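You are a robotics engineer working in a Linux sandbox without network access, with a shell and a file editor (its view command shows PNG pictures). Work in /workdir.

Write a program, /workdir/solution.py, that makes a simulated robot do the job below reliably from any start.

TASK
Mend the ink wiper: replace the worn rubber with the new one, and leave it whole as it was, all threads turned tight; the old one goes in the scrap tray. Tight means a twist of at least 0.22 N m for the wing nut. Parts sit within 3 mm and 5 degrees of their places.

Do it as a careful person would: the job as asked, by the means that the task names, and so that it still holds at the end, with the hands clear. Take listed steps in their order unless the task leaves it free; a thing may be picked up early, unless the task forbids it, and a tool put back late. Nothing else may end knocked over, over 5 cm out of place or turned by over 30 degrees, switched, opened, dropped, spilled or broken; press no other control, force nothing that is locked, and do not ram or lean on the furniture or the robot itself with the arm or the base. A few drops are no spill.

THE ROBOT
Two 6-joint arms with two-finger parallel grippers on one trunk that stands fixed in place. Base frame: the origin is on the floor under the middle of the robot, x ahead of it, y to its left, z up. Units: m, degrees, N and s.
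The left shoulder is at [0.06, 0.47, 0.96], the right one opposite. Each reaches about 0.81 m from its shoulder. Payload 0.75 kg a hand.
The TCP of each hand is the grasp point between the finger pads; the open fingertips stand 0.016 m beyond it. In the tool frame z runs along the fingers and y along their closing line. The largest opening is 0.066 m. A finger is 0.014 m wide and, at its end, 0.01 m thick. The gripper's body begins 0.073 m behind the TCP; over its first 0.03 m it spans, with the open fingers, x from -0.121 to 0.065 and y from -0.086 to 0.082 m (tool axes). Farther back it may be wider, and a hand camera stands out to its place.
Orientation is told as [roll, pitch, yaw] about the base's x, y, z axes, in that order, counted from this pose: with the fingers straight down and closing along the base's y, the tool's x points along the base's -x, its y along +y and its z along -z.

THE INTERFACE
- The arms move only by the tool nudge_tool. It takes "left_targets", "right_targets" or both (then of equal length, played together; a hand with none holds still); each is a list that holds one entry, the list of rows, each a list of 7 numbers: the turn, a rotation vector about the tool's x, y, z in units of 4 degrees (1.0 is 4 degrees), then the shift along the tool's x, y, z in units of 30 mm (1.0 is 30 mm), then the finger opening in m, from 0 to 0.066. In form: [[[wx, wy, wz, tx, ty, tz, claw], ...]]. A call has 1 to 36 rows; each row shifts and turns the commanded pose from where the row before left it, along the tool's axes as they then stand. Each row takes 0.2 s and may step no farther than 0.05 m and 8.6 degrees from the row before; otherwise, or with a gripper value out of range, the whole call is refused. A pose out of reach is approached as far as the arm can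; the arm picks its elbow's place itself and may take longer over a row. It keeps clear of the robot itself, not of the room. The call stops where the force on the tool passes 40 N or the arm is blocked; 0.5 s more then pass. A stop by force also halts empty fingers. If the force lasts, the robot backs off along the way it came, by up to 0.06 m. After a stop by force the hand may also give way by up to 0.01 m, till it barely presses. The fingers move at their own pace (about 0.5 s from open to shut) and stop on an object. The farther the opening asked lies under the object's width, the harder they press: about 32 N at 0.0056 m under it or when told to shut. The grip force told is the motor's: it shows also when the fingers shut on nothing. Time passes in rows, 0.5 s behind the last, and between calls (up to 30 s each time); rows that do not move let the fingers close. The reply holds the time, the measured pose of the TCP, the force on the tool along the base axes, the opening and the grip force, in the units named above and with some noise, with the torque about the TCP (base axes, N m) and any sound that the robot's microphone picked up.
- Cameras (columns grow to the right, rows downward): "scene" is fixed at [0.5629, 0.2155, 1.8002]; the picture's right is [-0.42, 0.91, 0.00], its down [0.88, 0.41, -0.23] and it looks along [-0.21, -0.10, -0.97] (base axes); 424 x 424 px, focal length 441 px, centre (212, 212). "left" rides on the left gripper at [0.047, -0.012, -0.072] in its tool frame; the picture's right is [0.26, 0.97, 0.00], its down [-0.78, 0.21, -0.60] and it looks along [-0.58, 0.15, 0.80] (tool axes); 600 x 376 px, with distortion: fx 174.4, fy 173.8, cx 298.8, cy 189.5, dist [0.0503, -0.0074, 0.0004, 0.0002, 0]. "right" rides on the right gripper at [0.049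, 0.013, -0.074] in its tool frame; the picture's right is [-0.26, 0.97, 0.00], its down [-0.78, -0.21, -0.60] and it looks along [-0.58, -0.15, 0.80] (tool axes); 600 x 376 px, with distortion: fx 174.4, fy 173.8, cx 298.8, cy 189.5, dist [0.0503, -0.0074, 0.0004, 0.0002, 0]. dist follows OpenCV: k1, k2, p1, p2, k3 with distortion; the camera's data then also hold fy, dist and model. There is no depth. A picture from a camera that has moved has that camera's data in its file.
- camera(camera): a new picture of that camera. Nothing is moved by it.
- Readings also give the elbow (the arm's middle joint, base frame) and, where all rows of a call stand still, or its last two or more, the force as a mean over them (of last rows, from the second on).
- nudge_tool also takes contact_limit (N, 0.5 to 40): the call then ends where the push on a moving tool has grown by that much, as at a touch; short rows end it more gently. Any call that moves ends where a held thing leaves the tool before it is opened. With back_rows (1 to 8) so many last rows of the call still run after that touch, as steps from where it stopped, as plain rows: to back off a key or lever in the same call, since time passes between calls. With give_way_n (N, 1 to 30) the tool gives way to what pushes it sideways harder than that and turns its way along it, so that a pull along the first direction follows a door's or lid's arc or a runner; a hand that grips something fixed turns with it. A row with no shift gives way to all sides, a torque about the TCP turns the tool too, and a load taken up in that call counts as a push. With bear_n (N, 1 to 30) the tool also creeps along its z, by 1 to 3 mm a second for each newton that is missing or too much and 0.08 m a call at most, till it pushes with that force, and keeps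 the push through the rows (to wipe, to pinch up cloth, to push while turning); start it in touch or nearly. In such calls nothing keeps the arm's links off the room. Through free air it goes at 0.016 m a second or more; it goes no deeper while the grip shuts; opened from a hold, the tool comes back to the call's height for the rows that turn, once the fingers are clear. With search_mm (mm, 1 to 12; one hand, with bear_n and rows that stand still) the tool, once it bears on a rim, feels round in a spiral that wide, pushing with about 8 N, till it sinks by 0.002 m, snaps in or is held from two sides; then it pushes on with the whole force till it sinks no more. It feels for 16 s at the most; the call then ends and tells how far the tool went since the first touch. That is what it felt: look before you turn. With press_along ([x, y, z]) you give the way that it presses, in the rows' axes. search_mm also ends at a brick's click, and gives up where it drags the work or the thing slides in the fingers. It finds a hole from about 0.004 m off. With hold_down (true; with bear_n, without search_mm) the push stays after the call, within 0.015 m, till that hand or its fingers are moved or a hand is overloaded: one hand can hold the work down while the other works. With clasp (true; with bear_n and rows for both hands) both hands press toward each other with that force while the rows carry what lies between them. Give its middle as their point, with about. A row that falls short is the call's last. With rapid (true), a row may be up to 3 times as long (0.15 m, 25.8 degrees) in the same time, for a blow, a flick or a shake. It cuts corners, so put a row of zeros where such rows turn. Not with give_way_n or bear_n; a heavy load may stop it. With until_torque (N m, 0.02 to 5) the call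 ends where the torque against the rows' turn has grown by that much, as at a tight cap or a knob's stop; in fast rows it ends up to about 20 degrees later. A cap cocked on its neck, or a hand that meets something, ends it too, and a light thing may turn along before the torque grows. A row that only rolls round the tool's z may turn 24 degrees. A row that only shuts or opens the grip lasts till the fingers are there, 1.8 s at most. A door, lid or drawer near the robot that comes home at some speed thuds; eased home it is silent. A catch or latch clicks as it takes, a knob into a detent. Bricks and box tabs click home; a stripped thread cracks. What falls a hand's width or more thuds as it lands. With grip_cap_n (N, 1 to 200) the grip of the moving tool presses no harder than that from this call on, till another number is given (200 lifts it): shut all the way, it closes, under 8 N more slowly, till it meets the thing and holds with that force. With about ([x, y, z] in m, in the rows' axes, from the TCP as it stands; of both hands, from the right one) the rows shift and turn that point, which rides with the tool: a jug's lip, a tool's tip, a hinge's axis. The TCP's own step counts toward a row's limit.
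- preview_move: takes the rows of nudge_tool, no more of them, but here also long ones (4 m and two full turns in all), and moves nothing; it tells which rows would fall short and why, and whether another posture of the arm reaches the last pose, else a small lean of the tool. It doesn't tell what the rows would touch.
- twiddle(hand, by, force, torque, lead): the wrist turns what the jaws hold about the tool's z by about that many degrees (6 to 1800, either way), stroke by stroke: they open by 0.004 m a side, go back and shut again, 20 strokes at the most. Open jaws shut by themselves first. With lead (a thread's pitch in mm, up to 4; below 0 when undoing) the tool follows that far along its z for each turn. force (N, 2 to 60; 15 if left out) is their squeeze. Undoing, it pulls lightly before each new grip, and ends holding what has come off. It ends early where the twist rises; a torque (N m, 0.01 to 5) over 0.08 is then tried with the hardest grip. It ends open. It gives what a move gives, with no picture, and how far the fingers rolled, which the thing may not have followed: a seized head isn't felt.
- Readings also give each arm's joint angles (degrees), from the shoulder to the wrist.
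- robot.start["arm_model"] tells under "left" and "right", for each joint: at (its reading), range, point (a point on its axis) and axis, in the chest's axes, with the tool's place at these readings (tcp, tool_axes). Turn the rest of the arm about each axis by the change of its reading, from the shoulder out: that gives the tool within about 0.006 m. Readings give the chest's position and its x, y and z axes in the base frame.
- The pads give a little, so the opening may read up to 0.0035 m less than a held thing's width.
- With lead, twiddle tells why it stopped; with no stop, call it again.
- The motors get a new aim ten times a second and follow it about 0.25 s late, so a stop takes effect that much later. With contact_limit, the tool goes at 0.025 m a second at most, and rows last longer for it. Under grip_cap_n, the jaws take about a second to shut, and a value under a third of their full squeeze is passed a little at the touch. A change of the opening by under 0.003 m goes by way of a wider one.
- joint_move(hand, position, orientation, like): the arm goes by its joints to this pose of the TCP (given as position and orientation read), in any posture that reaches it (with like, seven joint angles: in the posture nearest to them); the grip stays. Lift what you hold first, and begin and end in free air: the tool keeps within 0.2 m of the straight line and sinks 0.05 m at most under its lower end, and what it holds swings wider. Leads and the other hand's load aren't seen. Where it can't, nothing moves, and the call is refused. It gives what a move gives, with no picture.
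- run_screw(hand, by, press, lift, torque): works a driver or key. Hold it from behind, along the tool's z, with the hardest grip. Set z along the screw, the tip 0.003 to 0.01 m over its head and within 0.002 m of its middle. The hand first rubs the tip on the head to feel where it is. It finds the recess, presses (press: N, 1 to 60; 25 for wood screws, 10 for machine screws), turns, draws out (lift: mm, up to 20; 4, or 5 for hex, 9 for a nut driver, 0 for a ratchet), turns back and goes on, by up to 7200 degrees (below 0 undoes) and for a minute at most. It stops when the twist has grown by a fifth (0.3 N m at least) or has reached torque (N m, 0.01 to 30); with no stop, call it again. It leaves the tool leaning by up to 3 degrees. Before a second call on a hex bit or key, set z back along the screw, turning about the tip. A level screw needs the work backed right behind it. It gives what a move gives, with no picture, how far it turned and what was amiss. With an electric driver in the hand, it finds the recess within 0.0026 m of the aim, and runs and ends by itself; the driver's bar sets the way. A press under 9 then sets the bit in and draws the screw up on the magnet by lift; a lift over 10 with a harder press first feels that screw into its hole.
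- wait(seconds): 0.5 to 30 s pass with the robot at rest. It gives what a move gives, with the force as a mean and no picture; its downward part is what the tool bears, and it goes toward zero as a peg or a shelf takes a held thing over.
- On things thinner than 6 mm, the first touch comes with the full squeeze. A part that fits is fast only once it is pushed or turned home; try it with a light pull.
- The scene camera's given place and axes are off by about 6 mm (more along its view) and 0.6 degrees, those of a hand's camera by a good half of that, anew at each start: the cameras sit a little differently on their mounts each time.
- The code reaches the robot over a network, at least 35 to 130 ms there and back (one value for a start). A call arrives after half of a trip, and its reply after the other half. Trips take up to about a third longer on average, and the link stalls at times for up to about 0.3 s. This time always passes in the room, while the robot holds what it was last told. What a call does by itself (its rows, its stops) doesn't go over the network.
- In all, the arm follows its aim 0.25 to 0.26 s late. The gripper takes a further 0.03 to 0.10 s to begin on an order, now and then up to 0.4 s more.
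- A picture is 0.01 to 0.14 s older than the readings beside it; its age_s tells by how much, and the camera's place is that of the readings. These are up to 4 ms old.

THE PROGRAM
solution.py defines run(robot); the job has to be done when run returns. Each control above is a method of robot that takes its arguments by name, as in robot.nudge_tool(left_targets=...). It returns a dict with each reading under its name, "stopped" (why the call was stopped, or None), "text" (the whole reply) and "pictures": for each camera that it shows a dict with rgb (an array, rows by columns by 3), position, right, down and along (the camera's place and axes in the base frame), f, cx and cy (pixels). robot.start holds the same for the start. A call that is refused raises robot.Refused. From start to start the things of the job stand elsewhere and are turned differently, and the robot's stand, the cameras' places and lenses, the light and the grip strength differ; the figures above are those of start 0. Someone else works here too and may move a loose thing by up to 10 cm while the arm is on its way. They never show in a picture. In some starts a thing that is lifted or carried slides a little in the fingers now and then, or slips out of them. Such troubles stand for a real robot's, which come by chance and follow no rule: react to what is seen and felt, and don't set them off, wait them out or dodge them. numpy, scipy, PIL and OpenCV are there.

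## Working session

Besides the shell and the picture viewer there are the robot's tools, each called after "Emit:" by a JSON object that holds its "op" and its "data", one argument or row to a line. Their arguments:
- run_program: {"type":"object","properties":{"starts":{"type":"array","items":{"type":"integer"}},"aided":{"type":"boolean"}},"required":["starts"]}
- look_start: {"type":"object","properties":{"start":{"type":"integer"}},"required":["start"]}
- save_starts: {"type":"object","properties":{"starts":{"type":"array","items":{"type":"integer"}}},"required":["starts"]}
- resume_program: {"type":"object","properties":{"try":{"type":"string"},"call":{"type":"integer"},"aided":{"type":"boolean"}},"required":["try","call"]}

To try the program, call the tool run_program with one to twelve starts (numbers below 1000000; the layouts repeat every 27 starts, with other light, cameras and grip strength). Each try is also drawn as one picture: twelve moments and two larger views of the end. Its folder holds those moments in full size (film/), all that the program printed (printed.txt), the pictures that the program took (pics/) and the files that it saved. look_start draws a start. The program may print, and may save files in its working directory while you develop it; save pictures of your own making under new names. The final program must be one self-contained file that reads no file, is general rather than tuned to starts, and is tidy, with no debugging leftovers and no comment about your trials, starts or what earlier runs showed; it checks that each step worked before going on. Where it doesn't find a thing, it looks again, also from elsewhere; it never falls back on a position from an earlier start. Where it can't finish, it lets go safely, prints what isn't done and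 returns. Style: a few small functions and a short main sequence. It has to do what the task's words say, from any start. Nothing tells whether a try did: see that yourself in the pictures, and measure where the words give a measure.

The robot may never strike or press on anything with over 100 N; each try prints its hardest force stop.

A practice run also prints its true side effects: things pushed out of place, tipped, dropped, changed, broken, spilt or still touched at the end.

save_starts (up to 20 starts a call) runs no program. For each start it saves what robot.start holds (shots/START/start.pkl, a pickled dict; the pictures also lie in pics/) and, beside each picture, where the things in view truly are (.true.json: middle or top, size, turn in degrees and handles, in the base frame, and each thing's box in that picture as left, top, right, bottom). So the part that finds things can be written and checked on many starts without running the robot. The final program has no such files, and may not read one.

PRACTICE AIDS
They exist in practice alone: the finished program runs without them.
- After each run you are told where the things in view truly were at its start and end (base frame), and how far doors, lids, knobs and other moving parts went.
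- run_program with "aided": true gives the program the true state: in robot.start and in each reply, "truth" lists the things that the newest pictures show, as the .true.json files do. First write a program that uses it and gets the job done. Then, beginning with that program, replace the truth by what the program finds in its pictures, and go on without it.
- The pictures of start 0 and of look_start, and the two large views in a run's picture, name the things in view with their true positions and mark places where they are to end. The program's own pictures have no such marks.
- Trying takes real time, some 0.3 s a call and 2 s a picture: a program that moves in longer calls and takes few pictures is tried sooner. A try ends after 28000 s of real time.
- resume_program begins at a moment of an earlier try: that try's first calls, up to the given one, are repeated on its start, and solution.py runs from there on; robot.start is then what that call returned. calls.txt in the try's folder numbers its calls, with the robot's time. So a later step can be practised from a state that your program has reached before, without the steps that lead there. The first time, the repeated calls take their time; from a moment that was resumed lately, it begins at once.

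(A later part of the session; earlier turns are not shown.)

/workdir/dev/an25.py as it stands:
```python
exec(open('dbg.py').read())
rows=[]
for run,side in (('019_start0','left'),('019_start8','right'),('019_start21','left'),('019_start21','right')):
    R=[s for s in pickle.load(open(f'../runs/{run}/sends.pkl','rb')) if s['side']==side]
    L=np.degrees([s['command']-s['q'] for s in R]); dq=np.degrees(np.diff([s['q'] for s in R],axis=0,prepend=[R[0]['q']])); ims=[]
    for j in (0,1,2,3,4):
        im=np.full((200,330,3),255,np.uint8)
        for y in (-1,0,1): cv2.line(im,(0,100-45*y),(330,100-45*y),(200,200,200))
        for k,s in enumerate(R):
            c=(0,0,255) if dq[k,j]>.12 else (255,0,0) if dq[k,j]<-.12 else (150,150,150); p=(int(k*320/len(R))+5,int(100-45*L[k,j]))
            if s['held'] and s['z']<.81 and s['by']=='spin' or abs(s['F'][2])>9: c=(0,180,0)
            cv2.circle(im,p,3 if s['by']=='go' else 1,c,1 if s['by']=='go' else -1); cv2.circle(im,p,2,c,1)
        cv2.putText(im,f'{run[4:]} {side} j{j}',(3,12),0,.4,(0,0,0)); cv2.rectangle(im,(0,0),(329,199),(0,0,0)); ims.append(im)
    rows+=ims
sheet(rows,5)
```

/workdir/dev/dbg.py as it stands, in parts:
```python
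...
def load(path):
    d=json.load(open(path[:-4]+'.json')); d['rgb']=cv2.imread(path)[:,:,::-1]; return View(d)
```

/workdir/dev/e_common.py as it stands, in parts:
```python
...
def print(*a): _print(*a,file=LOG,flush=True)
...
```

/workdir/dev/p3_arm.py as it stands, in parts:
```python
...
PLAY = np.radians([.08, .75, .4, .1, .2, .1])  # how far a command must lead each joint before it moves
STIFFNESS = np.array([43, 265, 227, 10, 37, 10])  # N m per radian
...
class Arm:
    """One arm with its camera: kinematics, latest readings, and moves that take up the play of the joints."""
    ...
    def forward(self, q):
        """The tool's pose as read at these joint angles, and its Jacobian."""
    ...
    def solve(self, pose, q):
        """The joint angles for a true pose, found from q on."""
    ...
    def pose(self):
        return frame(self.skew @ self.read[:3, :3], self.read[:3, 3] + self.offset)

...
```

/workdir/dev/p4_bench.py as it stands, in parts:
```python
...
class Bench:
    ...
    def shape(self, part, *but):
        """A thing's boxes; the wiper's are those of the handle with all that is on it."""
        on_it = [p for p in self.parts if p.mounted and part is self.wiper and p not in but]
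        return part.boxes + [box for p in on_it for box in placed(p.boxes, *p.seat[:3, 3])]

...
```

```bash
cd /workdir/dev && cat sub.py dbg.py lint.py; python an25.py; cut -c1-170 ../runs/019_start0/log.txt | head -90
```

```text
def sub(f,*pairs):
    s=open(f).read()
    for a,b in pairs:
        assert s.count(a)>=1,(f,a)
        s=s.replace(a,b)
    open(f,'w').write(s)
def between(f,a,b,new):
    s=open(f).read(); i=s.index(a); j=s.index(b,i) if b else len(s)
    open(f,'w').write(s[:i]+new+s[j:])
import pickle,sys,glob,json
for f in ('p1_base.py','p2_vision.py','p2b_fingers.py','p2c_nut.py','p3_arm.py','p4_bench.py','p5_plan.py'): exec(open('/workdir/dev/'+f).read())
np.set_printoptions(suppress=True,linewidth=200,precision=2)
def toolpose(rep,h): return shift(*rep[h+'_position'])@turn('xyz',rep[h+'_orientation'])@DOWN
def overlay(view,bodies,sc=3,im=None,crop=True,pad=25):
    if im is None: im=cv2.resize(np.clip(view.rgb[:,:,::-1],0,255).astype(np.uint8),None,fx=sc,fy=sc,interpolation=cv2.INTER_CUBIC)
    al=[]
    for k,(boxes,pose) in enumerate(bodies):
        P,n,ch,alone=expected_edges(view,boxes,pose,[b for j,b in enumerate(bodies) if j!=k])
        if not len(P): continue
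        uv=view.pixels(apply(pose,P)); off,met=snap(view,uv,n,ch,2); al.append(uv)
        for q,m,o in zip(uv,met,off):
            cv2.circle(im,tuple(np.round(((q+.5)*sc-.5)*16).astype(int)),20,(255,0,0) if m and abs(o)<1 else (0,0,255) if m else (255,0,255),-1,cv2.LINE_AA,4)
    if crop and al:
        al=np.vstack(al); lo=np.maximum(al.min(0)-pad,0)*sc; hi=(al.max(0)+pad)*sc
        im=im[int(lo[1]):int(hi[1]),int(lo[0]):int(hi[0])]
    return im
def sheet(ims,cols,out='/workdir/dev/a.png',size=None):
    if size: ims=[cv2.resize(i,None,fx=min(size/i.shape[0],size/i.shape[1]),fy=min(size/i.shape[0],size/i.shape[1]),interpolation=cv2.INTER_AREA) for i in ims]
    H=max(i.shape[0] for i in ims);W=max(i.shape[1] for i in ims)
    ims=[cv2.copyMakeBorder(i,0,H-i.shape[0],0,W-i.shape[1],0) for i in ims]
    while len(ims)%cols: ims.append(ims[0]*0)
    cv2.imwrite(out,np.vstack([np.hstack(ims[i:i+cols]) for i in range(0,len(ims),cols)]))
def six(T): return np.r_[T[:3,3]*1000,np.degrees(rotvec(T))]
def load(path):
    d=json.load(open(path[:-4]+'.json')); d['rgb']=cv2.imread(path)[:,:,::-1]; return View(d)
import ast,sys,builtins
src=open('/workdir/solution.py').read(); t=ast.parse(src)
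names=set(dir(builtins))
for n in ast.walk(t):
    if isinstance(n,(ast.FunctionDef,ast.ClassDef)): names.add(n.name)
    elif isinstance(n,ast.Name) and isinstance(n.ctx,ast.Store): names.add(n.id)
    elif isinstance(n,ast.arg): names.add(n.arg)
    elif isinstance(n,ast.alias): names.add(n.asname or n.name)
    elif isinstance(n,ast.ExceptHandler) and n.name: names.add(n.name)
used={n.id for n in ast.walk(t) if isinstance(n,ast.Name) and isinstance(n.ctx,ast.Load)}|{n.attr for n in ast.walk(t) if isinstance(n,ast.Attribute)}
print('undefined',{n.id for n in ast.walk(t) if isinstance(n,ast.Name) and n.id not in names})
print('unused',[n.name for n in ast.walk(t) if isinstance(n,ast.FunctionDef) and n.name not in used and n.name[:2]!='__'],[x.id for n in t.body if isinstance(n,ast.Assign) for x in ast.walk(n) if isinstance(x,ast.Name) and isinstance(x.ctx,ast.Store) and x.id not in used])
   0 c0   survey wiper scrap tray new rubber
   9 c3    update wiper [481.9  42.  750.  -92. ] 
   9 c3    update scrap tray [ 480.  -156.3  750.  -172. ] scrap[ 466. -150.  765.]y-83.0t0
   9 c3    update new rubber [ 429.   413.4  762.  -156. ] new[415. 430. 771.]y-156.0t8
   9 c3    update spares board [418.  363.9 750.  -92. ] spares[417. 368. 759.]y-93.0t0
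   9 c3   ===== put_by wing nut0
   9 c3   survey wiper wing nut0
   9 c4    update wiper [481.9  42.  750.  -92. ] 
   9 c4   wiper_leg left g0.8 [  43.8 -108.5    0.     0.     0.     0. ]
   9 c4   examine wiper
  24 c11   calibrate -> True
  24 c12   locate wiper [ -1.3 -17.7   2.9  -1.2  -2.1  -1.2] s0.93 n378 k2 d[0.15, 0.15, 0.32]
  26 c14   locate wiper [-0.2  0.2  0.4  0.  -0.1  0.1] s0.94 n314 k2 d[0.19, 0.25, 0.44]
  26 c14  wiper_leg left g0.4 [ 43.3 -98.6   0.    0.    0.    0. ]
  26 c14  take left wiper g0.4
  32 c16   locate wiper [-0.5  1.7  0.8  0.8  0.2  0.3] s0.95 n234 k2 d[0.41, 0.15, 0.33]
  34 c18   locate wiper [ 0.2  0.4 -0.2  0.2 -0.   0.2] s0.95 n208 k2 d[0.4, 0.12, 0.25]
  36 c20   creep 54.8>33.0 of 36.6  [ 3.5 -2.2 -0. ] tilt-0.9
  39 c23   closed w25.3 [-9.3  0.4 33.9]
  43 c28   creep 33.9>43.5 of 43.9  [-0.2  0.5 -0. ] tilt-0.2
  43 c29   regard [ 0.4 -0.4 -0.4 -0.1  0.   0.1] s0.92 n116 k3 d[0.54, 0.13, 0.25] rel [ 0.9  0.1  9.3 -0.5  0.3  0.2] true 
  47 c30  lay left 
  51 c35   creep 38.2>34.2 of 22.2 TOUCH [-0.1  0.6 -0.3] tilt1.0
  51 c35   release lead 0.2 T -0.04 F [-4.2, 4.7, 9.0] w 0.0253
  57 c42   creep 34.5>51.6 of 50.5  [-0.8  0.5  0.1] tilt-0.9
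  59 c44   locate wiper [-0.6 -1.2  0.5 -0.4  0.1 -0.4] s0.96 n213 k2 d[0.39, 0.15, 0.34]
  59 c44  unscrew wing nut0
  59 c44   approach wing nut0 1
  59 c44    examine wing nut0
  62 c46     locate wiper [ 0.9  0.1 -2.2 -0.2 -0.4 -0.2] s0.92 n396 k2 d[0.13, 0.37, 0.65]
  64 c48    locate wiper [-0.2 -0.6  0.9  0.1  0.3  0.1] s0.95 n234 k2 d[0.15, 0.23, 0.52]
  64 c48    size_up -> [26. -0.] fit z 26.5 s0.80 true [-55.8  -0.2  35.    0. ]t0 [54.3  0.6 35.   0. ]t0
  70 c50    locate wiper [0.2 1.8 0.4 0.4 0.4 0.2] s0.62 n129 k4 d[0.16, 0.27, 0.31]
  70 c50    size_up -> [26.  -1.1] fit z 25.9 s0.64 true [-55.8  -0.2  35.    0. ]t0 [54.3  0.6 35.   0. ]t0
  76 c56    creep 67.1>46.0 of 48.0  [ 1.1 -1.3 -0. ] tilt0.9
  80 c60   creep 44.7>47.3 of 48.0  [-0.   0.   0.3] tilt0.6
  86 c64   wind -> False roll 47 z 26.5 w32.7 T-0.08 F[-0.2, -1.7, 18.3]
  90 c68   locate wiper [ 0.   0.4 -0.6  0.2 -0.   0.2] s0.52 n110 k4 d[0.15, 0.23, 0.27]
  90 c68   size_up -> [ 26.5 175.9] fit z 26.4 s0.65 true [-54.8  -0.2  36.  178. ]t0 [55.3  0.6 35.   0. ]t0
  98 c72   wind -> False roll 45 z 27.0 w32.2 T-0.06 F[-3.4, 4.5, -0.5]
 106 c78   wind -> False roll 44 z 27.5 w32.3 T0.01 F[-1.4, 1.9, -0.1]
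 116 c84   wind -> False roll 44 z 28.0 w32.3 T-0.03 F[1.0, -0.5, 0.3]
 120 c88   locate wiper [ 2.   1.1  0.  -0.   0.1 -0.4] s0.54 n114 k4 d[0.15, 0.22, 0.28]
 120 c88   size_up -> [28.  -7.8] fit z 27.5 s0.57 true [-54.8  -0.2  37.   -5. ]t0 [55.3 -0.4 35.   0. ]t0
 128 c92   wind -> False roll 41 z 28.5 w32.4 T0.0 F[-3.5, 3.9, -0.1]
 140 c102  wind -> False roll 41 z 29.0 w32.6 T-0.02 F[0.3, 0.4, 4.8]
 145 c106  creep 56.0>47.7 of 51.0  [ 0.9 -0.7 -0. ] tilt3.3
 151 c110  wind -> False roll 41 z 29.5 w32.5 T-0.04 F[-5.1, 4.8, -0.1]
 156 c114  locate wiper [ 1.1 -0.1 -0.1 -0.7  0.1  0.4] s0.58 n138 k4 d[0.14, 0.22, 0.24]
 156 c114  size_up -> [ 29.5 164.8] fit z 29.1 s0.50 true [-54.8  -0.2  39.  167. ]t0 [55.3  0.6 35.   0. ]t0
 164 c119  wind -> False roll 34 z 30.0 w32.5 T-0.03 F[-3.5, 5.0, -0.4]
 174 c126  wind -> False roll 34 z 30.5 w32.6 T-0.02 F[-3.8, 4.4, -0.6]
 186 c136  wind -> False roll 34 z 31.0 w32.4 T-0.05 F[-0.2, 0.0, -0.2]
 190 c140  locate wiper [-0.5 -1.   0.  -0.3 -0.1  0.5] s0.59 n162 k4 d[0.11, 0.16, 0.2]
 190 c140  size_up -> [ 31.  -21.3] fit z 30.6 s0.50 true [-54.2   0.8  40.  -22. ]t0 [54.8  0.6 35.   0. ]t0
 198 c144  wind -> False roll 29 z 31.5 w32.7 T-0.07 F[2.3, -1.0, 0.2]
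 202 c148  locate wiper [ 0.4  1.   0.   0.1 -0.  -1.1] s0.62 n178 k4 d[0.11, 0.14, 0.18]
 202 c148  size_up -> [ 31.5 155.6] fit z 30.9 s0.47 true [-54.9   0.8  41.  156. ]t0 [55.3  0.6 35.   0. ]t0
 210 c152  wind -> False roll 24 z 32.0 w32.7 T-0.08 F[-1.6, 0.5, 1.3]
 214 c156  locate wiper [ 0.3  0.8  0.2  0.  -0.1 -1.1] s0.62 n176 k4 d[0.1, 0.13, 0.18]
 214 c156  size_up -> [ 32.  -25.5] fit z 31.2 s0.47 true [-55.5  -0.2  41.  -27. ]t0 [54.8 -0.5 35.   0. ]t0
 222 c162  wind -> False roll 22 z 32.5 w31.8 T-0.07 F[-2.3, 2.4, 4.0]
 226 c166  creep 56.7>64.2 of 64.7  [-0.3 -0.5  0.2] tilt0.7
 226 c167  locate wiper [-2.3 -1.3 -0.4 -0.1 -0.3 -0. ] s0.95 n229 k2 d[0.15, 0.19, 0.26]
 226 c167  comes_off -> True [-53.3   1.3  40.7   1.    0.8 153.4] true [-54.5   0.9  51.  151. ]t9 [54.8 -0.5 35.   0. ]t0
 228 c169  creep 64.9>75.1 of 70.9  [-0.9  1.1  0. ] tilt-0.3
 228 c170  regard [ 0.  0. -0.  0.  0.  0.] s0.05 n41 k1 rel [-52.1   2.3  50.9   0.8   0.4 153.4] true [-53.5   1.   61.  151. ]t9 [54.8 -0.5 35.   0. ]t0
 228 c170  TROUBLE the wing nut does not sit in the fingers as it should
 228 c170 free_hands
 230 c172 leg left g0.0 [379.2 210.  750.    0. ] False
 230 c172 lay left 
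 241 c181  creep 33.9>20.2 of 12.3 TOUCH [-1.8  0.5  0.2] tilt0.2
 241 c181  release lead -0.59 T 0.03 F [-5.0, 3.0, 22.9] w 0.0324
 248 c188  creep 20.6>37.9 of 36.6  [-0.2 -0.2  0.1] tilt-0.5
 250 c190  locate wing nut0 [ 0.2  1.6  0.   0.   0.  -2.3] s0.82 n302 k1 [381.4 210.9 750.   -2.5] wing[367. 218. 759.]y-4.0t0 wing[366. -47. 785.]y-94.0t0
 250 c190 survey wiper wing nut0
 256 c193  missing wiper
 260 c195 examine wing nut0
 262 c197  locate wing nut0 [ 1.1 -0.5  0.   0.   0.   1.1] s0.81 n180 k1 [382.5 210.4 750.   -1.4] wing[367. 218. 759.]y-4.0t0 wing[366. -47. 785.]y-94.0t0
 262 c197 END real 311
```

View /workdir/start0/pics/000_scene.png

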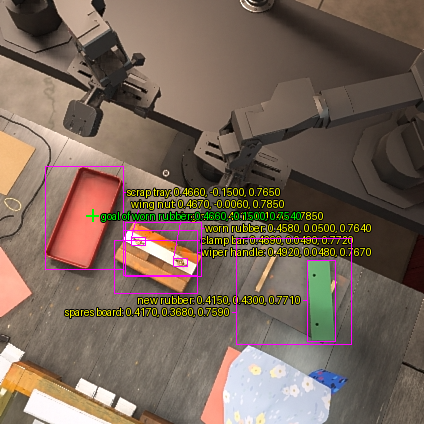

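View /workdir/dev/a.png

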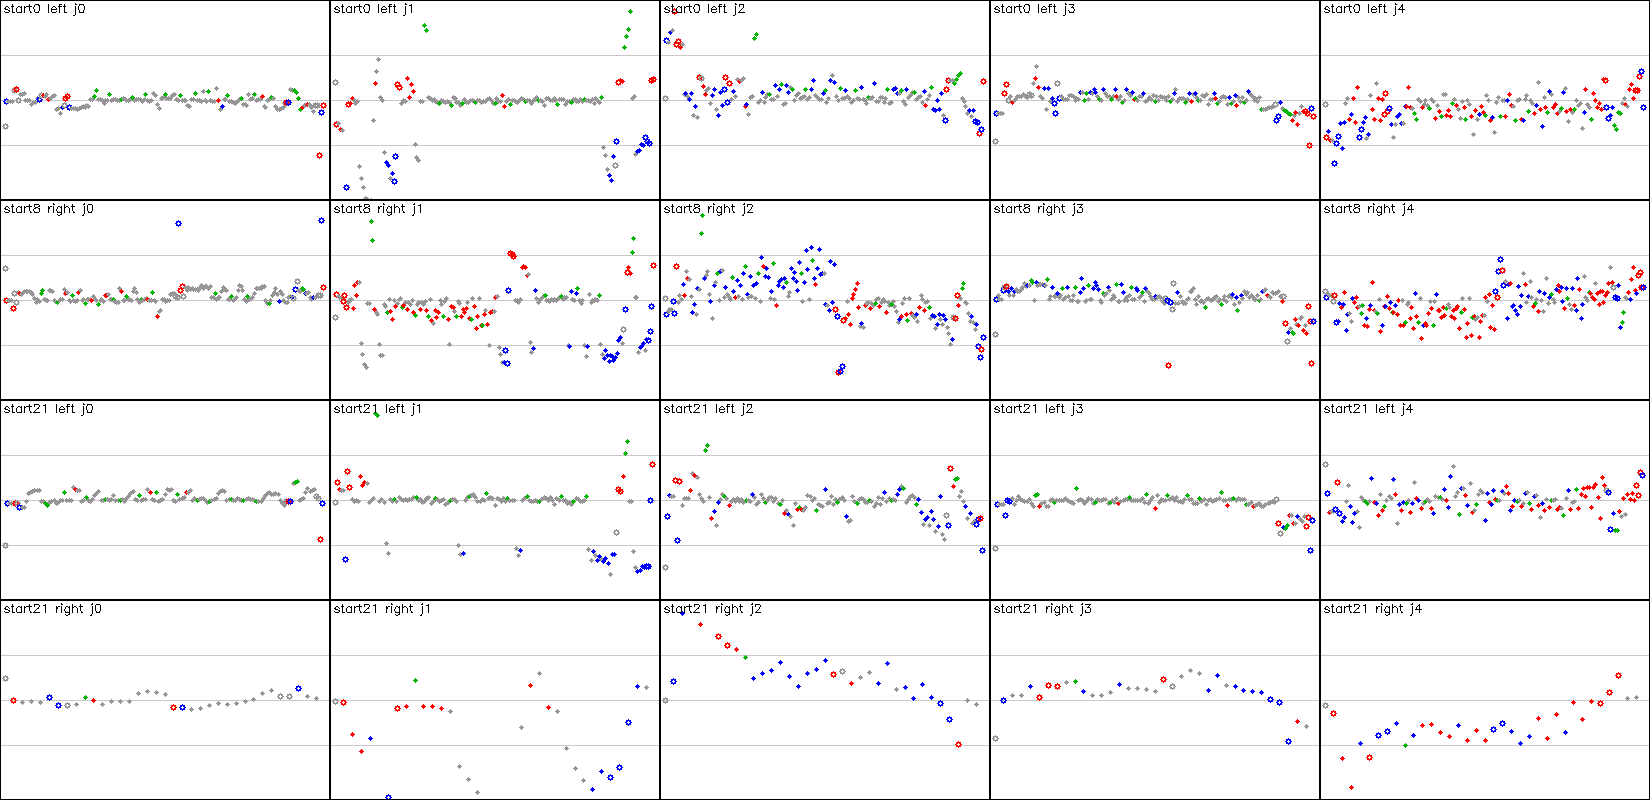

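```bash
cd /workdir/dev && cat > an26.py <<'E'
exec(open('dbg.py').read())
run,side,a,b=sys.argv[1:5]
R=[s for s in pickle.load(open(f'../runs/{run}/sends.pkl','rb')) if s['side']==side]
for k,s in enumerate(R):
    if k and int(a)<=s['call']<=int(b):
        print(f"{s['call']:4d} {s['t']:5.0f} {s['by'][:5]:5s} z{(s['z']-.75)*1000:6.1f} lead",' '.join(f'{x:5.2f}' for x in np.degrees(s['command']-s['q'])),'| dq',' '.join(f'{x:6.2f}' for x in np.degrees(s['q']-R[k-1]['q'])),'| Fz',s['F'][2])
E
python an26.py 019_start0 left 0 110
```

```text
   5    20 go    z 105.8 lead -0.03 -0.55  1.33 -0.30 -0.82 -0.16 | dq -60.17  86.14 -89.04  -0.71   3.48  -4.84 | Fz -0.9
   6    21 calib z 105.8 lead -0.03 -0.52  1.27 -0.30 -0.70 -0.16 | dq   0.00  -0.03   0.06  -0.00  -0.13  -0.00 | Fz 0.7
   8    22 calib z 105.7 lead -0.04 -0.65  1.50 -0.30 -0.90 -0.15 | dq   0.01   0.13  -0.23   0.00   0.20  -0.01 | Fz 0.5
  10    24 calib z 105.6 lead -0.04 -0.68  1.54 -0.30 -0.91 -0.14 | dq   0.01   0.03  -0.05  -0.00   0.01  -0.01 | Fz 0.2
  13    26 go    z 102.1 lead  0.21 -2.37  1.96  0.15 -1.41 -0.15 | dq  -0.02  -5.74  11.33   2.12  -5.48  -0.30 | Fz -1.1
  15    32 go    z  88.6 lead  0.23 -1.95  1.23  0.35 -0.97 -0.59 | dq   3.45  -2.11   7.32   8.23 -11.30 -53.56 | Fz -1.6
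  17    34 go    z  54.6 lead -0.01 -0.11  1.30 -0.01 -0.80 -0.39 | dq  -0.04   2.00   2.79  -0.00  -5.85  -0.68 | Fz 1.8
  19    35 steer z  42.6 lead  0.12 -0.09  1.17  0.09 -0.53 -0.29 | dq  -0.00   1.09   0.25   0.04  -0.21  -0.03 | Fz 1.8
  20    36 steer z  33.0 lead  0.12  0.04  1.24 -0.06 -1.08 -0.27 | dq   0.02   0.98   0.01   0.19  -0.67  -0.26 | Fz 3.3
  21    37 steer z  33.8 lead  0.15 -0.01  0.11 -0.02 -0.50 -0.15 | dq   0.01   0.01  -0.11   0.02  -1.07  -0.31 | Fz 1.4
  22    38 press z  33.8 lead -0.01 -0.07  0.14  0.01 -0.07 -0.00 | dq   0.01   0.07  -0.14  -0.01   0.07   0.00 | Fz 1.2
  23    39 grip  z  33.9 lead -0.00 -0.03  0.08  0.07  0.03 -0.04 | dq  -0.01  -0.04   0.06  -0.06  -0.10   0.03 | Fz 1.1
  24    40 steer z  35.7 lead -0.01 -1.47  0.02  0.09 -0.44  0.09 | dq   0.01  -0.05  -0.30  -0.05   0.85   0.08 | Fz -4.8
  25    41 steer z  38.6 lead -0.09 -1.74  0.14  0.07 -0.32  0.02 | dq   0.02  -0.01  -0.51  -0.01  -0.13   0.16 | Fz -5.7
  26    41 steer z  38.7 lead -0.06 -1.94 -0.35  0.11  0.04 -0.31 | dq  -0.04  -0.07   0.05  -0.08   0.94   0.48 | Fz -7.1
  27    42 steer z  42.3 lead -0.06 -2.18 -0.14  0.09 -0.50 -0.30 | dq   0.01  -0.03  -0.64  -0.00   0.23  -0.30 | Fz -7.6
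  28    43 steer z  43.5 lead  0.04 -2.20 -0.38  0.04  0.28 -0.01 | dq   0.00  -0.12  -0.02   0.03   0.36   0.01 | Fz -7.9
  30    47 go    z  37.8 lead  0.01 -2.35  0.49  0.13 -0.84 -0.01 | dq -10.97  -8.14  17.18  -0.01  -9.96   9.03 | Fz -8.4
  31    48 go    z  38.2 lead  0.09 -2.25  0.47  0.11 -0.66 -0.29 | dq   0.07  -0.06   0.04  -0.09  -0.20   0.08 | Fz -7.4
  32    49 steer z  37.3 lead  0.10 -0.46  0.29  0.36 -0.50 -0.38 | dq   0.14   0.02   0.24   0.03  -1.10  -0.50 | Fz -2.3
  33    50 steer z  34.3 lead  0.08  0.36  0.11  0.49 -0.38 -0.20 | dq  -0.03   0.22   0.23   0.16  -0.50  -0.23 | Fz 3.6
  34    50 steer z  34.3 lead  0.12  0.64  0.21  0.75 -0.86 -0.40 | dq   0.00   0.03  -0.05  -0.00   0.03   0.00 | Fz 6.8
  35    51 steer z  34.2 lead  0.01  0.90  0.26  0.28 -0.77 -0.20 | dq   0.16   0.04   0.00   0.52  -0.20  -0.19 | Fz 9.0
  36    52 press z  34.3 lead  0.03  0.05 -0.08  0.09  0.10 -0.08 | dq  -0.03  -0.05   0.08  -0.09  -0.10   0.08 | Fz 4.0
  37    53 grip  z  34.5 lead  0.09 -0.01  0.09  0.03 -0.21 -0.12 | dq  -0.06   0.06  -0.17   0.06   0.32   0.04 | Fz 1.8
  38    54 steer z  36.6 lead  0.11 -1.16  0.24  0.26 -0.44 -0.06 | dq  -0.02  -0.00  -0.54  -0.43   1.11   0.28 | Fz -2.1
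  39    55 steer z  38.1 lead -0.20 -1.39 -0.22 -0.21  0.38 -0.03 | dq   0.05  -0.17   0.02   0.09   0.07   0.40 | Fz -3.9
  40    56 steer z  41.4 lead -0.18 -1.47 -0.35  0.26  0.03 -0.35 | dq  -0.07  -0.33  -0.13  -0.53   0.64   0.06 | Fz -4.1
  41    56 steer z  45.5 lead -0.30 -1.75  0.17 -0.02 -0.46  0.24 | dq  -0.02  -0.12  -0.65  -0.08   0.77   0.08 | Fz -3.6
  42    57 steer z  51.6 lead -0.16 -1.62 -0.12  0.04  0.02  0.20 | dq  -0.12  -0.51  -0.31  -0.20   0.72   0.35 | Fz -3.8
  43    59 go    z  89.7 lead -0.13 -1.81  0.24 -0.08 -0.32  0.17 | dq   0.05  -2.79  -2.71  -0.61   6.35   1.09 | Fz -3.6
  45    62 go    z 106.3 lead  0.04 -1.25  0.50 -0.30  0.15  0.29 | dq   0.50  -8.57  11.39  -7.35   2.85  43.17 | Fz -2.5
  47    64 go    z  91.0 lead  0.08  0.35 -0.06  0.38 -0.25 -0.08 | dq   0.22   5.23  -5.74  -0.01   0.40  -0.00 | Fz 0.4
  49    70 go    z  67.6 lead -0.16  0.28  0.37  0.03 -0.20  0.02 | dq  -0.14   1.77   1.36  -0.17  -3.02 -131.06 | Fz 1.1
  51    72 steer z  66.2 lead -0.19 -0.07  0.01  0.08 -0.54 -0.16 | dq  -0.04   0.07  -0.01  -0.08  -0.39  -0.73 | Fz -0.5
  52    73 steer z  67.1 lead -0.20 -0.01  0.20  0.01 -0.83 -0.07 | dq  -0.03   0.01  -0.20  -0.01   0.05   0.04 | Fz 0.5
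  53    74 steer z  67.1 lead -0.19 -0.04  0.08  0.00 -0.54 -0.06 | dq  -0.00   0.04  -0.08  -0.00   0.04   0.01 | Fz 0.9
  54    74 steer z  62.0 lead -0.22  0.48  0.46  0.02 -0.38 -0.07 | dq   0.03   0.54   0.06   0.02  -0.46  -0.05 | Fz 3.2
  55    75 steer z  52.5 lead -0.18  0.05  0.41  0.09 -0.33 -0.06 | dq  -0.03   0.98   0.17  -0.03  -0.51   0.02 | Fz 1.5
  56    76 steer z  46.0 lead -0.16  0.34  0.43  0.09 -0.52 -0.15 | dq  -0.04   0.69   0.07   0.01  -0.77   0.02 | Fz 2.3
  57    77 spin  z  44.7 lead -0.16  0.18  0.47  0.08 -0.53  0.12 | dq  -0.00   0.17  -0.04   0.01   0.01  -0.00 | Fz 2.3
  58    78 steer z  44.6 lead -0.16 -0.98 -0.15 -0.02 -0.14 -0.07 | dq   0.05  -0.07   0.15   0.07  -0.44  -0.09 | Fz -1.3
  59    79 steer z  46.4 lead -0.13 -1.27 -0.10  0.03 -0.14 -0.11 | dq  -0.04  -0.01  -0.38  -0.09   0.32  -0.00 | Fz -2.4
  60    80 steer z  47.3 lead -0.14 -1.34 -0.33  0.01  0.29  0.37 | dq   0.00  -0.08  -0.03   0.00   0.12  -0.20 | Fz -4.3
  61    80 press z  47.3 lead  0.01 -0.03  0.06  0.16 -0.17 -0.29 | dq  -0.01   0.03  -0.06  -0.16   0.17   0.29 | Fz 0.7
  62    82 grip  z  47.3 lead  0.02 -0.04  0.09  0.16 -0.18 -0.29 | dq  -0.01   0.01  -0.03  -0.00   0.01   0.01 | Fz 1.0
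  63    83 press z  46.9 lead  0.09  1.66  1.36 -0.02 -0.29 -0.20 | dq  -0.09   0.19  -0.29  -0.23   0.32   0.20 | Fz 18.0
  64    86 spin  z  46.3 lead  0.21  1.55  1.45  0.14 -0.43  0.70 | dq  -0.13   0.11  -0.09  -0.16   0.14 179.10 | Fz 18.3
  65    86 press z  46.5 lead  0.00  0.05 -0.06  0.00  0.01 -0.50 | dq  -0.00  -0.05   0.06  -0.00  -0.01   0.50 | Fz 1.8
  66    87 grip  z  46.6 lead  0.01  0.04 -0.01  0.16 -0.03 -0.38 | dq  -0.01   0.01  -0.04  -0.16   0.04  -0.12 | Fz 0.3
  67    90 spin  z  47.1 lead -0.01 -0.00  0.18  0.15 -0.17 -0.41 | dq   0.01   0.04  -0.19   0.01   0.14 -179.52 | Fz 1.7
  69    93 steer z  47.5 lead -0.07  0.01 -0.07  0.24 -0.10 -0.36 | dq  -0.02  -0.01   0.07  -0.24  -0.08  -2.27 | Fz -1.1
  70    93 press z  47.4 lead -0.00 -0.04  0.05  0.16 -0.02  0.13 | dq   0.00   0.04  -0.05  -0.16   0.02  -0.13 | Fz 0.5
  71    95 grip  z  47.5 lead -0.02 -0.06  0.12  0.08 -0.13  0.18 | dq   0.02   0.02  -0.07   0.08   0.11  -0.06 | Fz 0.6
  72    98 spin  z  47.4 lead  0.13 -0.07  0.12  0.01 -0.19  0.48 | dq  -0.15   0.01  -0.00   0.07   0.06 179.52 | Fz -0.5
  73    98 press z  47.3 lead -0.01 -0.02  0.02 -0.00  0.00 -0.09 | dq   0.01   0.02  -0.02   0.00  -0.00   0.09 | Fz -0.3
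  74    99 grip  z  47.1 lead  0.02 -0.03  0.00  0.24 -0.04 -0.13 | dq  -0.03   0.01   0.02  -0.24   0.04   0.04 | Fz 0.7
  75   102 spin  z  48.4 lead  0.01 -0.06  0.32  0.15 -0.41 -0.17 | dq   0.01   0.02  -0.32   0.09   0.37 -179.75 | Fz 1.3
  76   103 press z  48.5 lead -0.02 -0.03  0.07  0.08 -0.12  0.08 | dq   0.02   0.03  -0.07  -0.08   0.12  -0.08 | Fz 0.5
  77   104 grip  z  49.0 lead -0.01 -0.06  0.24  0.08 -0.26  0.07 | dq  -0.01   0.03  -0.17  -0.00   0.14   0.01 | Fz 0.9
  78   106 spin  z  48.9 lead  0.01 -0.12  0.34  0.02 -0.36  0.41 | dq  -0.02   0.06  -0.09   0.06   0.10 179.59 | Fz -0.1
  79   107 press z  48.9 lead  0.03  0.05 -0.09  0.08  0.12 -0.26 | dq  -0.03  -0.05   0.09  -0.08  -0.12   0.26 | Fz 0.2
  80   109 grip  z  48.8 lead  0.02  0.03 -0.07  0.24  0.12 -0.32 | dq   0.01   0.02  -0.02  -0.16  -0.00   0.06 | Fz 0.6
  81   111 spin  z  49.9 lead -0.01 -0.06  0.32  0.07 -0.34 -0.15 | dq   0.03   0.08  -0.39   0.17   0.46 -180.20 | Fz 2.3
  82   112 press z  50.1 lead -0.01 -0.06  0.16  0.00 -0.24  0.10 | dq   0.01   0.06  -0.16  -0.00   0.24  -0.10 | Fz 0.4
  83   114 grip  z  50.1 lead  0.01 -0.12  0.27  0.08 -0.36  0.05 | dq  -0.02   0.06  -0.11  -0.08   0.12   0.05 | Fz -0.7
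  84   116 spin  z  50.3 lead  0.06 -0.08  0.24 -0.06 -0.09  0.52 | dq  -0.05  -0.04   0.03   0.15  -0.27 179.48 | Fz 0.3
  85   117 press z  50.3 lead -0.00  0.00 -0.00 -0.00  0.00 -0.10 | dq   0.00  -0.00   0.00   0.00  -0.00   0.10 | Fz -1.1
  86   118 grip  z  50.3 lead  0.02 -0.06  0.11  0.24 -0.12 -0.22 | dq  -0.02   0.06  -0.11  -0.24   0.12   0.13 | Fz 0.1
  87   120 spin  z  50.4 lead  0.00 -0.06  0.14  0.14 -0.22 -0.76 | dq   0.02   0.01  -0.03   0.09   0.10 -179.56 | Fz 0.0
  89   123 steer z  50.4 lead  0.02 -0.00  0.03  0.10 -0.41 -0.25 | dq  -0.00   0.00  -0.03  -0.10  -0.02  -3.15 | Fz 1.2
  90   124 press z  50.6 lead -0.04 -0.01  0.06  0.16 -0.04  0.07 | dq   0.04   0.01  -0.06  -0.16   0.04  -0.07 | Fz 0.1
  91   126 grip  z  50.4 lead  0.01 -0.04  0.08  0.01 -0.18 -0.01 | dq  -0.05   0.03  -0.02   0.15   0.14   0.08 | Fz -0.9
  92   128 spin  z  50.9 lead  0.13 -0.06  0.23  0.04 -0.44  0.27 | dq  -0.12   0.02  -0.15  -0.03   0.26 179.73 | Fz -0.1
  93   129 press z  50.9 lead -0.01 -0.01  0.02 -0.00 -0.01 -0.09 | dq   0.01   0.01  -0.02   0.00   0.01   0.09 | Fz 0.1
  94   130 grip  z  51.0 lead -0.03 -0.02  0.06  0.08 -0.11 -0.00 | dq   0.02   0.01  -0.04  -0.09   0.10  -0.09 | Fz 0.2
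  95   133 spin  z  51.4 lead -0.01 -0.06  0.23  0.08 -0.38 -0.32 | dq  -0.02   0.04  -0.17   0.00   0.27 -179.88 | Fz 0.1
  96   133 steer z  53.1 lead  0.14 -0.03  0.42  0.14 -0.78 -0.09 | dq  -0.01   0.03  -0.42  -0.14   0.10  -0.13 | Fz 1.3
  97   134 steer z  53.4 lead  0.11 -0.03  0.11 -0.03 -0.24  0.38 | dq   0.04   0.03  -0.11   0.03   0.72  -0.05 | Fz 0.5
  98   135 steer z  53.8 lead -0.10  0.02  0.04 -0.02 -0.44 -0.03 | dq   0.11  -0.02  -0.04   0.02  -0.08   0.48 | Fz 0.9
  99   136 steer z  54.0 lead -0.18  0.02  0.00  0.06 -0.32 -0.42 | dq  -0.04  -0.02  -0.00  -0.06  -0.19   0.07 | Fz 1.3
 100   137 press z  54.0 lead  0.03 -0.01  0.01  0.01 -0.15 -0.04 | dq  -0.03   0.01  -0.01  -0.01   0.15   0.04 | Fz 0.1
 101   138 grip  z  54.0 lead  0.06 -0.08  0.15  0.09 -0.28  0.00 | dq  -0.03   0.07  -0.14  -0.08   0.13  -0.04 | Fz 0.0
 102   140 spin  z  54.3 lead  0.13 -0.08  0.21 -0.04 -0.34  0.58 | dq  -0.07  -0.00  -0.06   0.13   0.06 179.42 | Fz 4.8
 103   141 press z  54.3 lead  0.02  0.02 -0.04  0.07  0.10 -0.05 | dq  -0.02  -0.02   0.04  -0.07  -0.10   0.05 | Fz 3.6
 104   142 grip  z  54.3 lead  0.04 -0.02  0.04 -0.00 -0.02 -0.04 | dq  -0.01   0.05  -0.09   0.07   0.12  -0.02 | Fz 1.0
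 105   145 spin  z  56.0 lead  0.04 -0.04  0.43  0.07 -0.47 -0.71 | dq   0.00   0.02  -0.39  -0.07   0.45 -179.97 | Fz 1.0
 106   145 steer z  47.7 lead  0.11  0.10  0.55  0.06 -0.39 -0.26 | dq   0.03   0.93  -0.02   0.01  -0.13  -0.25 | Fz 1.9
 107   146 steer z  48.2 lead  0.13 -0.14  0.38  0.06 -0.72 -0.29 | dq   0.01   0.14  -0.38  -0.06   0.03   0.02 | Fz 2.0
 108   147 press z  48.3 lead  0.00 -0.03  0.09 -0.00 -0.05 -0.00 | dq  -0.00   0.03  -0.09   0.00   0.05   0.00 | Fz 1.7
 109   148 grip  z  48.3 lead -0.01  0.01 -0.01  0.07  0.07 -0.02 | dq   0.01  -0.05   0.09  -0.07  -0.12   0.02 | Fz 0.4
 110   151 spin  z  48.5 lead  0.10 -0.10  0.25 -0.03 -0.36  0.53 | dq  -0.11   0.11  -0.25   0.10   0.43 179.47 | Fz -0.1
```

```bash
cd /workdir/dev && cat > an27.py <<'E'
exec(open('dbg.py').read())
np.set_printoptions(precision=3)
D=[]
for f in sorted(glob.glob('../runs/*/sends.pkl')):
    A=pickle.load(open(f,'rb'))
    for side in ('left','right'):
        R=[s for s in A if s['side']==side]
        if len(R)>20: D.append(R)
print(len(D),sum(map(len,D)))
def ev(gain,play,gcreep,tau=None,first=1.):
    E=[];M=[];BY=[]
    for R in D:
        bias=np.zeros(6); n=0
        for a,s in zip(R,R[1:]):
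            sag=np.degrees(s['J'][2]*s['load']/STIFFNESS); c=np.degrees(s['command'])-sag-bias; q0=np.degrees(a['q']); q=np.degrees(s['q'])
            if abs(s['F'][2])>9 or (s['held']=='wing nut' and s['z']<.812) or s['by'] in('grip',): continue
            pred=np.clip(q0,c-play,c+play)
            if tau: pred=pred+(c-pred)*(1-np.exp(-min(s['t']-a['t'],3)/tau))
            e=pred-q; moved=np.abs(q-q0)>.12; exp=np.abs(c-q0)>play
            g=np.where(exp,gain*moved,gcreep); g=np.where(moved,np.maximum(g,first/(1+n)),g); n+=1
            bias+=g*e
            if n>4: E.append(e); M.append(exp); BY.append(s['by'])
    E=np.array(E);M=np.array(M);BY=np.array(BY)
    return [np.array([np.sqrt(np.mean(E[M[:,j]&m,j]**2)) for j in range(6)]) for m in (BY=='go',BY=='steer')]
P=np.degrees(PLAY)
for gain in (0.,.15,.3,.5,.8):
    for gc in (0,.3,.6): print(gain,gc,*ev(gain,P,gc))
for k in (.4,.6,.8,1,1.2,1.5): print('play',k,*ev(.3,P*k,.3))
for tau in (10,20,40): print('tau',tau,*ev(.3,P,.3,tau))
E
python an27.py
```

```text
4 549
0.0 0 [0.481 0.661 0.995 0.549 0.544 0.568] [0.157 0.434 0.477 0.244 0.32  0.212]
0.0 0.3 [0.501 0.639 1.029 0.475 0.552 0.514] [0.179 0.371 0.428 0.176 0.289 0.22 ]
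0.0 0.6 [0.549 0.606 0.978 0.446 0.47  0.486] [0.232 0.365 0.377 0.157 0.278 0.232]
0.15 0 [0.458 0.506 0.807 0.473 0.457 0.504] [0.116 0.374 0.331 0.205 0.259 0.21 ]
0.15 0.3 [0.483 0.527 0.809 0.438 0.461 0.47 ] [0.111 0.332 0.311 0.163 0.254 0.217]
0.15 0.6 [0.513 0.507 0.823 0.431 0.46  0.463] [0.123 0.342 0.323 0.158 0.266 0.221]
0.3 0 [0.484 0.467 0.682 0.46  0.41  0.471] [0.112 0.325 0.285 0.175 0.259 0.204]
0.3 0.3 [0.472 0.481 0.692 0.446 0.41  0.465] [0.114 0.303 0.271 0.165 0.253 0.201]
0.3 0.6 [0.486 0.474 0.701 0.439 0.41  0.451] [0.121 0.299 0.282 0.162 0.252 0.201]
0.5 0 [0.503 0.456 0.641 0.479 0.399 0.498] [0.108 0.299 0.278 0.206 0.265 0.196]
0.5 0.3 [0.502 0.46  0.646 0.466 0.38  0.494] [0.107 0.285 0.265 0.18  0.264 0.196]
0.5 0.6 [0.52  0.452 0.65  0.466 0.366 0.491] [0.116 0.278 0.271 0.171 0.264 0.198]
0.8 0 [0.57  0.46  0.658 0.518 0.398 0.583] [0.112 0.317 0.289 0.218 0.29  0.201]
0.8 0.3 [0.583 0.459 0.66  0.504 0.386 0.573] [0.112 0.291 0.271 0.191 0.287 0.2  ]
0.8 0.6 [0.592 0.456 0.66  0.502 0.378 0.574] [0.123 0.287 0.28  0.186 0.286 0.203]
play 0.4 [0.446 0.756 0.579 0.439 0.357 0.49 ] [0.126 0.52  0.297 0.168 0.273 0.234]
play 0.6 [0.467 0.632 0.609 0.438 0.371 0.474] [0.119 0.424 0.291 0.167 0.263 0.223]
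play 0.8 [0.472 0.533 0.645 0.442 0.389 0.467] [0.117 0.346 0.283 0.167 0.255 0.213]
play 1 [0.472 0.481 0.692 0.446 0.41  0.465] [0.114 0.303 0.271 0.165 0.253 0.201]
play 1.2 [0.497 0.509 0.749 0.447 0.416 0.46 ] [0.11  0.288 0.26  0.165 0.256 0.195]
play 1.5 [0.527 0.619 0.848 0.453 0.462 0.456] [0.102 0.287 0.253 0.161 0.266 0.185]
tau 10 [0.476 0.523 0.651 0.45  0.396 0.478] [0.111 0.368 0.27  0.169 0.253 0.209]
tau 20 [0.474 0.492 0.668 0.446 0.404 0.472] [0.111 0.336 0.269 0.168 0.253 0.206]
tau 40 [0.47  0.483 0.679 0.445 0.405 0.469] [0.113 0.321 0.27  0.166 0.253 0.204]
```

```bash
cd /workdir/dev && grep -n "sag" old/*.py | head -8; grep -ln joint_move *.py old/*.py; cat > an28.py <<'E'
exec(open('dbg.py').read())
np.set_printoptions(precision=2)
class R0: pass
P=np.degrees(PLAY)
for f in sorted(glob.glob('../runs/*/sends.pkl')):
    A=pickle.load(open(f,'rb')); r=R0(); r.start=pickle.load(open(sorted(glob.glob(f[:-9]+'state*.pkl'))[0],'rb'))['start']
    for side in ('left','right'):
        R=[s for s in A if s['side']==side]
        if len(R)<20: continue
        arm=Arm(r,side); X=[];Y=[];JJ=[];BY=[]
        for a,s in zip([dict(q=arm.q)]+R,R):
            if abs(s['F'][2])>9 or (s['held']=='wing nut' and s['z']<.812) or s['by'] not in('go','steer'): continue
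            T,J=arm.forward(s['q']); p=T[:3,3]-arm.pose[:3,3]
            Ad=np.eye(6); Ad[:3,3:]=np.cross(np.eye(3),p).T; Ad[:,:3]*=.001; Ad[:,3:]*=np.pi/180
            G=np.degrees(np.linalg.solve(J,Ad)); sag=np.degrees(s['J'][2]*s['load']/STIFFNESS); dq=np.degrees(s['q']-a['q'])
            for j in range(6):
                if abs(dq[j])>(.3 if s['by']=='steer' else 1):
                    X.append(np.r_[G[j],np.eye(6)[j][[1,2,4]]*np.degrees(J[2,j]/STIFFNESS[j]),np.eye(6)[j]*np.sign(dq[j])*(s['by']=='go'),np.eye(6)[j]*np.sign(dq[j])*(s['by']!='go')]); Y.append(np.degrees(s['command']-s['q'])[j]-sag[j]); JJ.append(j); BY.append(s['by'])
        X,Y,JJ,BY=map(np.array,(X,Y,JJ,BY)); print(f,side,len(Y),r.start[side+'_orientation'])
        x=np.linalg.solve(X.T@X+1e-3*np.eye(X.shape[1]),X.T@Y); e=Y-X@x
        print('  G',x[:6],'sag N',x[6:9],'\n  play go',x[9:15],'steer',x[15:],'\n  rms go',np.array([e[(JJ==j)&(BY=='go')].std() for j in range(6)]),'steer',np.array([e[(JJ==j)&(BY!='go')].std() if ((JJ==j)&(BY!='go')).any() else 0 for j in range(6)]))
E
python an28.py
```

```text
old/p3_arm.py:129:        first, sag = self.pose, self.strain(self.load)
old/p3_arm.py:133:        q, lead, commands = self.q, np.clip(self.command - self.q - sag, -PLAY, PLAY), []
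old/p3_arm.py:138:            commands.append(q + lead + sag)
old/p3_arm.py:140:        # Any lead beyond the play is the arm's own sag: count it out from here on.
old/p3_arm.py:141:        self.command = self.q + sag + np.clip(self.command - self.q - sag, -PLAY, PLAY)
old/p3_arm.py:158:        jacobian, sag = self.forward(self.q)[1], self.strain(self.load)
old/p3_arm.py:162:        lead = (self.command - self.q - sag) * way
old/p3_arm.py:165:        command = self.q + step + lead * way + sag
e3.py
../runs/019_start0/sends.pkl left 146 [0.5, 0.5, -0.2]
  G [-0.25  0.27 -8.9   1.27  1.01 -0.01] sag N [12.98  8.34  1.13] 
  play go [0.09 0.76 0.42 0.36 0.25 0.08] steer [ 0.01  0.84  0.41 -0.21  0.17  0.05] 
  rms go [0.21 0.4  0.27 0.12 0.3  0.29] steer [0.   0.13 0.22 0.13 0.25 0.28]
../runs/019_start21/sends.pkl left 97 [0.7, 0.6, -0.2]
  G [-1.86  1.45 -9.51  1.03  1.26 -0.12] sag N [10.32 11.69 -0.37] 
  play go [ 0.06  0.83  0.53  0.57  0.01 -0.01] steer [ 0.    0.9   0.24  0.    0.12 -0.07] 
  rms go [0.09 0.28 0.32 0.   0.25 0.06] steer [0.   0.12 0.22 0.   0.21 0.16]
../runs/019_start21/sends.pkl right 65 [-0.5, 0.7, 0.1]
  G [ 0.35 -1.55 -7.48 -0.67  1.33  0.07] sag N [10.8  12.82 -4.91] 
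  play go [-0.01  0.94  0.68 -0.33  0.34  0.02] steer [0.   0.79 0.08 0.   0.03 0.16] 
  rms go [0.12 0.28 0.31 0.27 0.22 0.04] steer [0.   0.   0.22 0.   0.2  0.05]
../runs/019_start8/sends.pkl right 191 [-0.5, 0.6, 0.2]
  G [-0.14  0.13 -6.61 -1.05  0.86  0.18] sag N [10.07  9.18 -3.76] 
  play go [-0.    0.61  0.29 -0.02  0.06  0.24] steer [-0.07  0.67 -0.16 -0.19  0.08  0.17] 
  rms go [0.29 0.41 0.6  0.1  0.35 0.14] steer [0.   0.21 0.33 0.07 0.21 0.17]
```

```bash
cd /workdir/dev && cat > an29.py <<'E'
exec(open('dbg.py').read())
np.set_printoptions(precision=2)
class R0: pass
P=np.degrees(PLAY); ALL=[]
def S(arm,q):
    T,J=arm.forward(q); tq=np.cross(T[:3,0],(0,0,1))
    return np.degrees(np.c_[np.eye(6)[1]*J[2]/STIFFNESS,np.eye(6)[2]*J[2]/STIFFNESS,np.eye(6)[3]*(tq@J[3:])/STIFFNESS,np.eye(6)[4]*(tq@J[3:])/STIFFNESS])
for f in sorted(glob.glob('../runs/*/sends.pkl')):
    A=pickle.load(open(f,'rb')); r=R0(); r.start=pickle.load(open(sorted(glob.glob(f[:-9]+'state*.pkl'))[0],'rb'))['start']
    for side in ('left','right'):
        R=[s for s in A if s['side']==side]
        if len(R)<20: continue
        arm=Arm(r,side); X=[];Y=[];JJ=[];BY=[]; J0=arm.forward(arm.q)[1]; S0=S(arm,arm.q)
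        for a,s in zip([dict(q=arm.q)]+R,R):
            if abs(s['F'][2])>9 or (s['held']=='wing nut' and s['z']<.812) or s['by'] not in('go','steer'): continue
            T,J=arm.forward(s['q']); p=T[:3,3]-arm.pose[:3,3]
            Ad=np.eye(6); Ad[:3,3:]=np.cross(np.eye(3),p).T
            B=S(arm,s['q'])-np.linalg.solve(J,Ad@J0@S0); sag=np.degrees(s['J'][2]*s['load']/STIFFNESS); dq=np.degrees(s['q']-a['q'])
            for j in range(6):
                if abs(dq[j])>(.3 if s['by']=='steer' else 1):
                    X.append(np.r_[B[j],np.eye(6)[j]*np.sign(dq[j])*(s['by']=='go'),np.eye(6)[j]*np.sign(dq[j])*(s['by']!='go')]); Y.append(np.degrees(s['command']-s['q'])[j]-sag[j]); JJ.append(j); BY.append(s['by'])
        ALL.append(list(map(np.array,(X,Y,JJ,BY))))
def fit(X,Y,JJ,BY):
    x=np.linalg.solve(X.T@X+1e-5*np.eye(X.shape[1]),X.T@Y); e=Y-X@x
    print('sag',x[:4],'play go',x[4:10],'steer',x[10:],'\n    rms go',np.array([e[(JJ==j)&(BY=='go')].std() for j in range(6)]),'steer',np.array([e[(JJ==j)&(BY!='go')].std() if ((JJ==j)&(BY!='go')).any() else 0 for j in range(6)])); return x
for d in ALL: fit(*d)
x=fit(*[np.concatenate(c) for c in zip(*ALL)])
for X,Y,JJ,BY in ALL: e=Y-X@x; print('mean',np.array([e[JJ==j].mean() for j in range(6)]))
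E
python an29.py
```

```text
sag [14.28  5.77  0.   -0.09] play go [0.16 0.79 0.38 0.38 0.25 0.09] steer [-0.    0.85  0.45 -0.2   0.22  0.05] 
    rms go [0.25 0.42 0.29 0.15 0.32 0.31] steer [0.   0.14 0.22 0.14 0.25 0.27]
sag [ 8.86  4.75  0.12 -0.01] play go [ 0.08  0.7   0.35 -0.44  0.02  0.1 ] steer [0.   0.93 0.36 0.   0.13 0.06] 
    rms go [0.17 0.46 0.41 0.   0.24 0.06] steer [0.   0.1  0.25 0.   0.23 0.14]
sag [ 9.7   4.26 -0.   -0.09] play go [ 0.09  0.87  0.44 -0.05  0.26  0.16] steer [ 0.    0.81  0.21  0.    0.04 -0.12] 
    rms go [0.15 0.47 0.37 0.24 0.26 0.13] steer [0.   0.   0.22 0.   0.2  0.06]
sag [12.48 -0.3   0.07  0.02] play go [-0.04  0.65  0.25 -0.19  0.06  0.26] steer [ 0.11  0.62 -0.2  -0.08  0.03  0.18] 
    rms go [0.29 0.41 0.59 0.09 0.35 0.15] steer [0.   0.23 0.34 0.1  0.28 0.18]
sag [11.95  2.87 -0.01 -0.03] play go [0.08 0.74 0.37 0.1  0.14 0.16] steer [ 0.01  0.76  0.05 -0.19  0.11  0.08] 
    rms go [0.3  0.51 0.65 0.24 0.44 0.3 ] steer [0.01 0.25 0.36 0.09 0.27 0.22]
mean [ 0.03 -0.24  0.03 -0.07 -0.05  0.06]
mean [ 0.13 -0.1  -0.45 -0.09  0.08 -0.1 ]
mean [-0.2  -0.17  0.07 -0.12 -0.24  0.29]
mean [ 0.16  0.24 -0.41 -0.26  0.19 -0.09]
```

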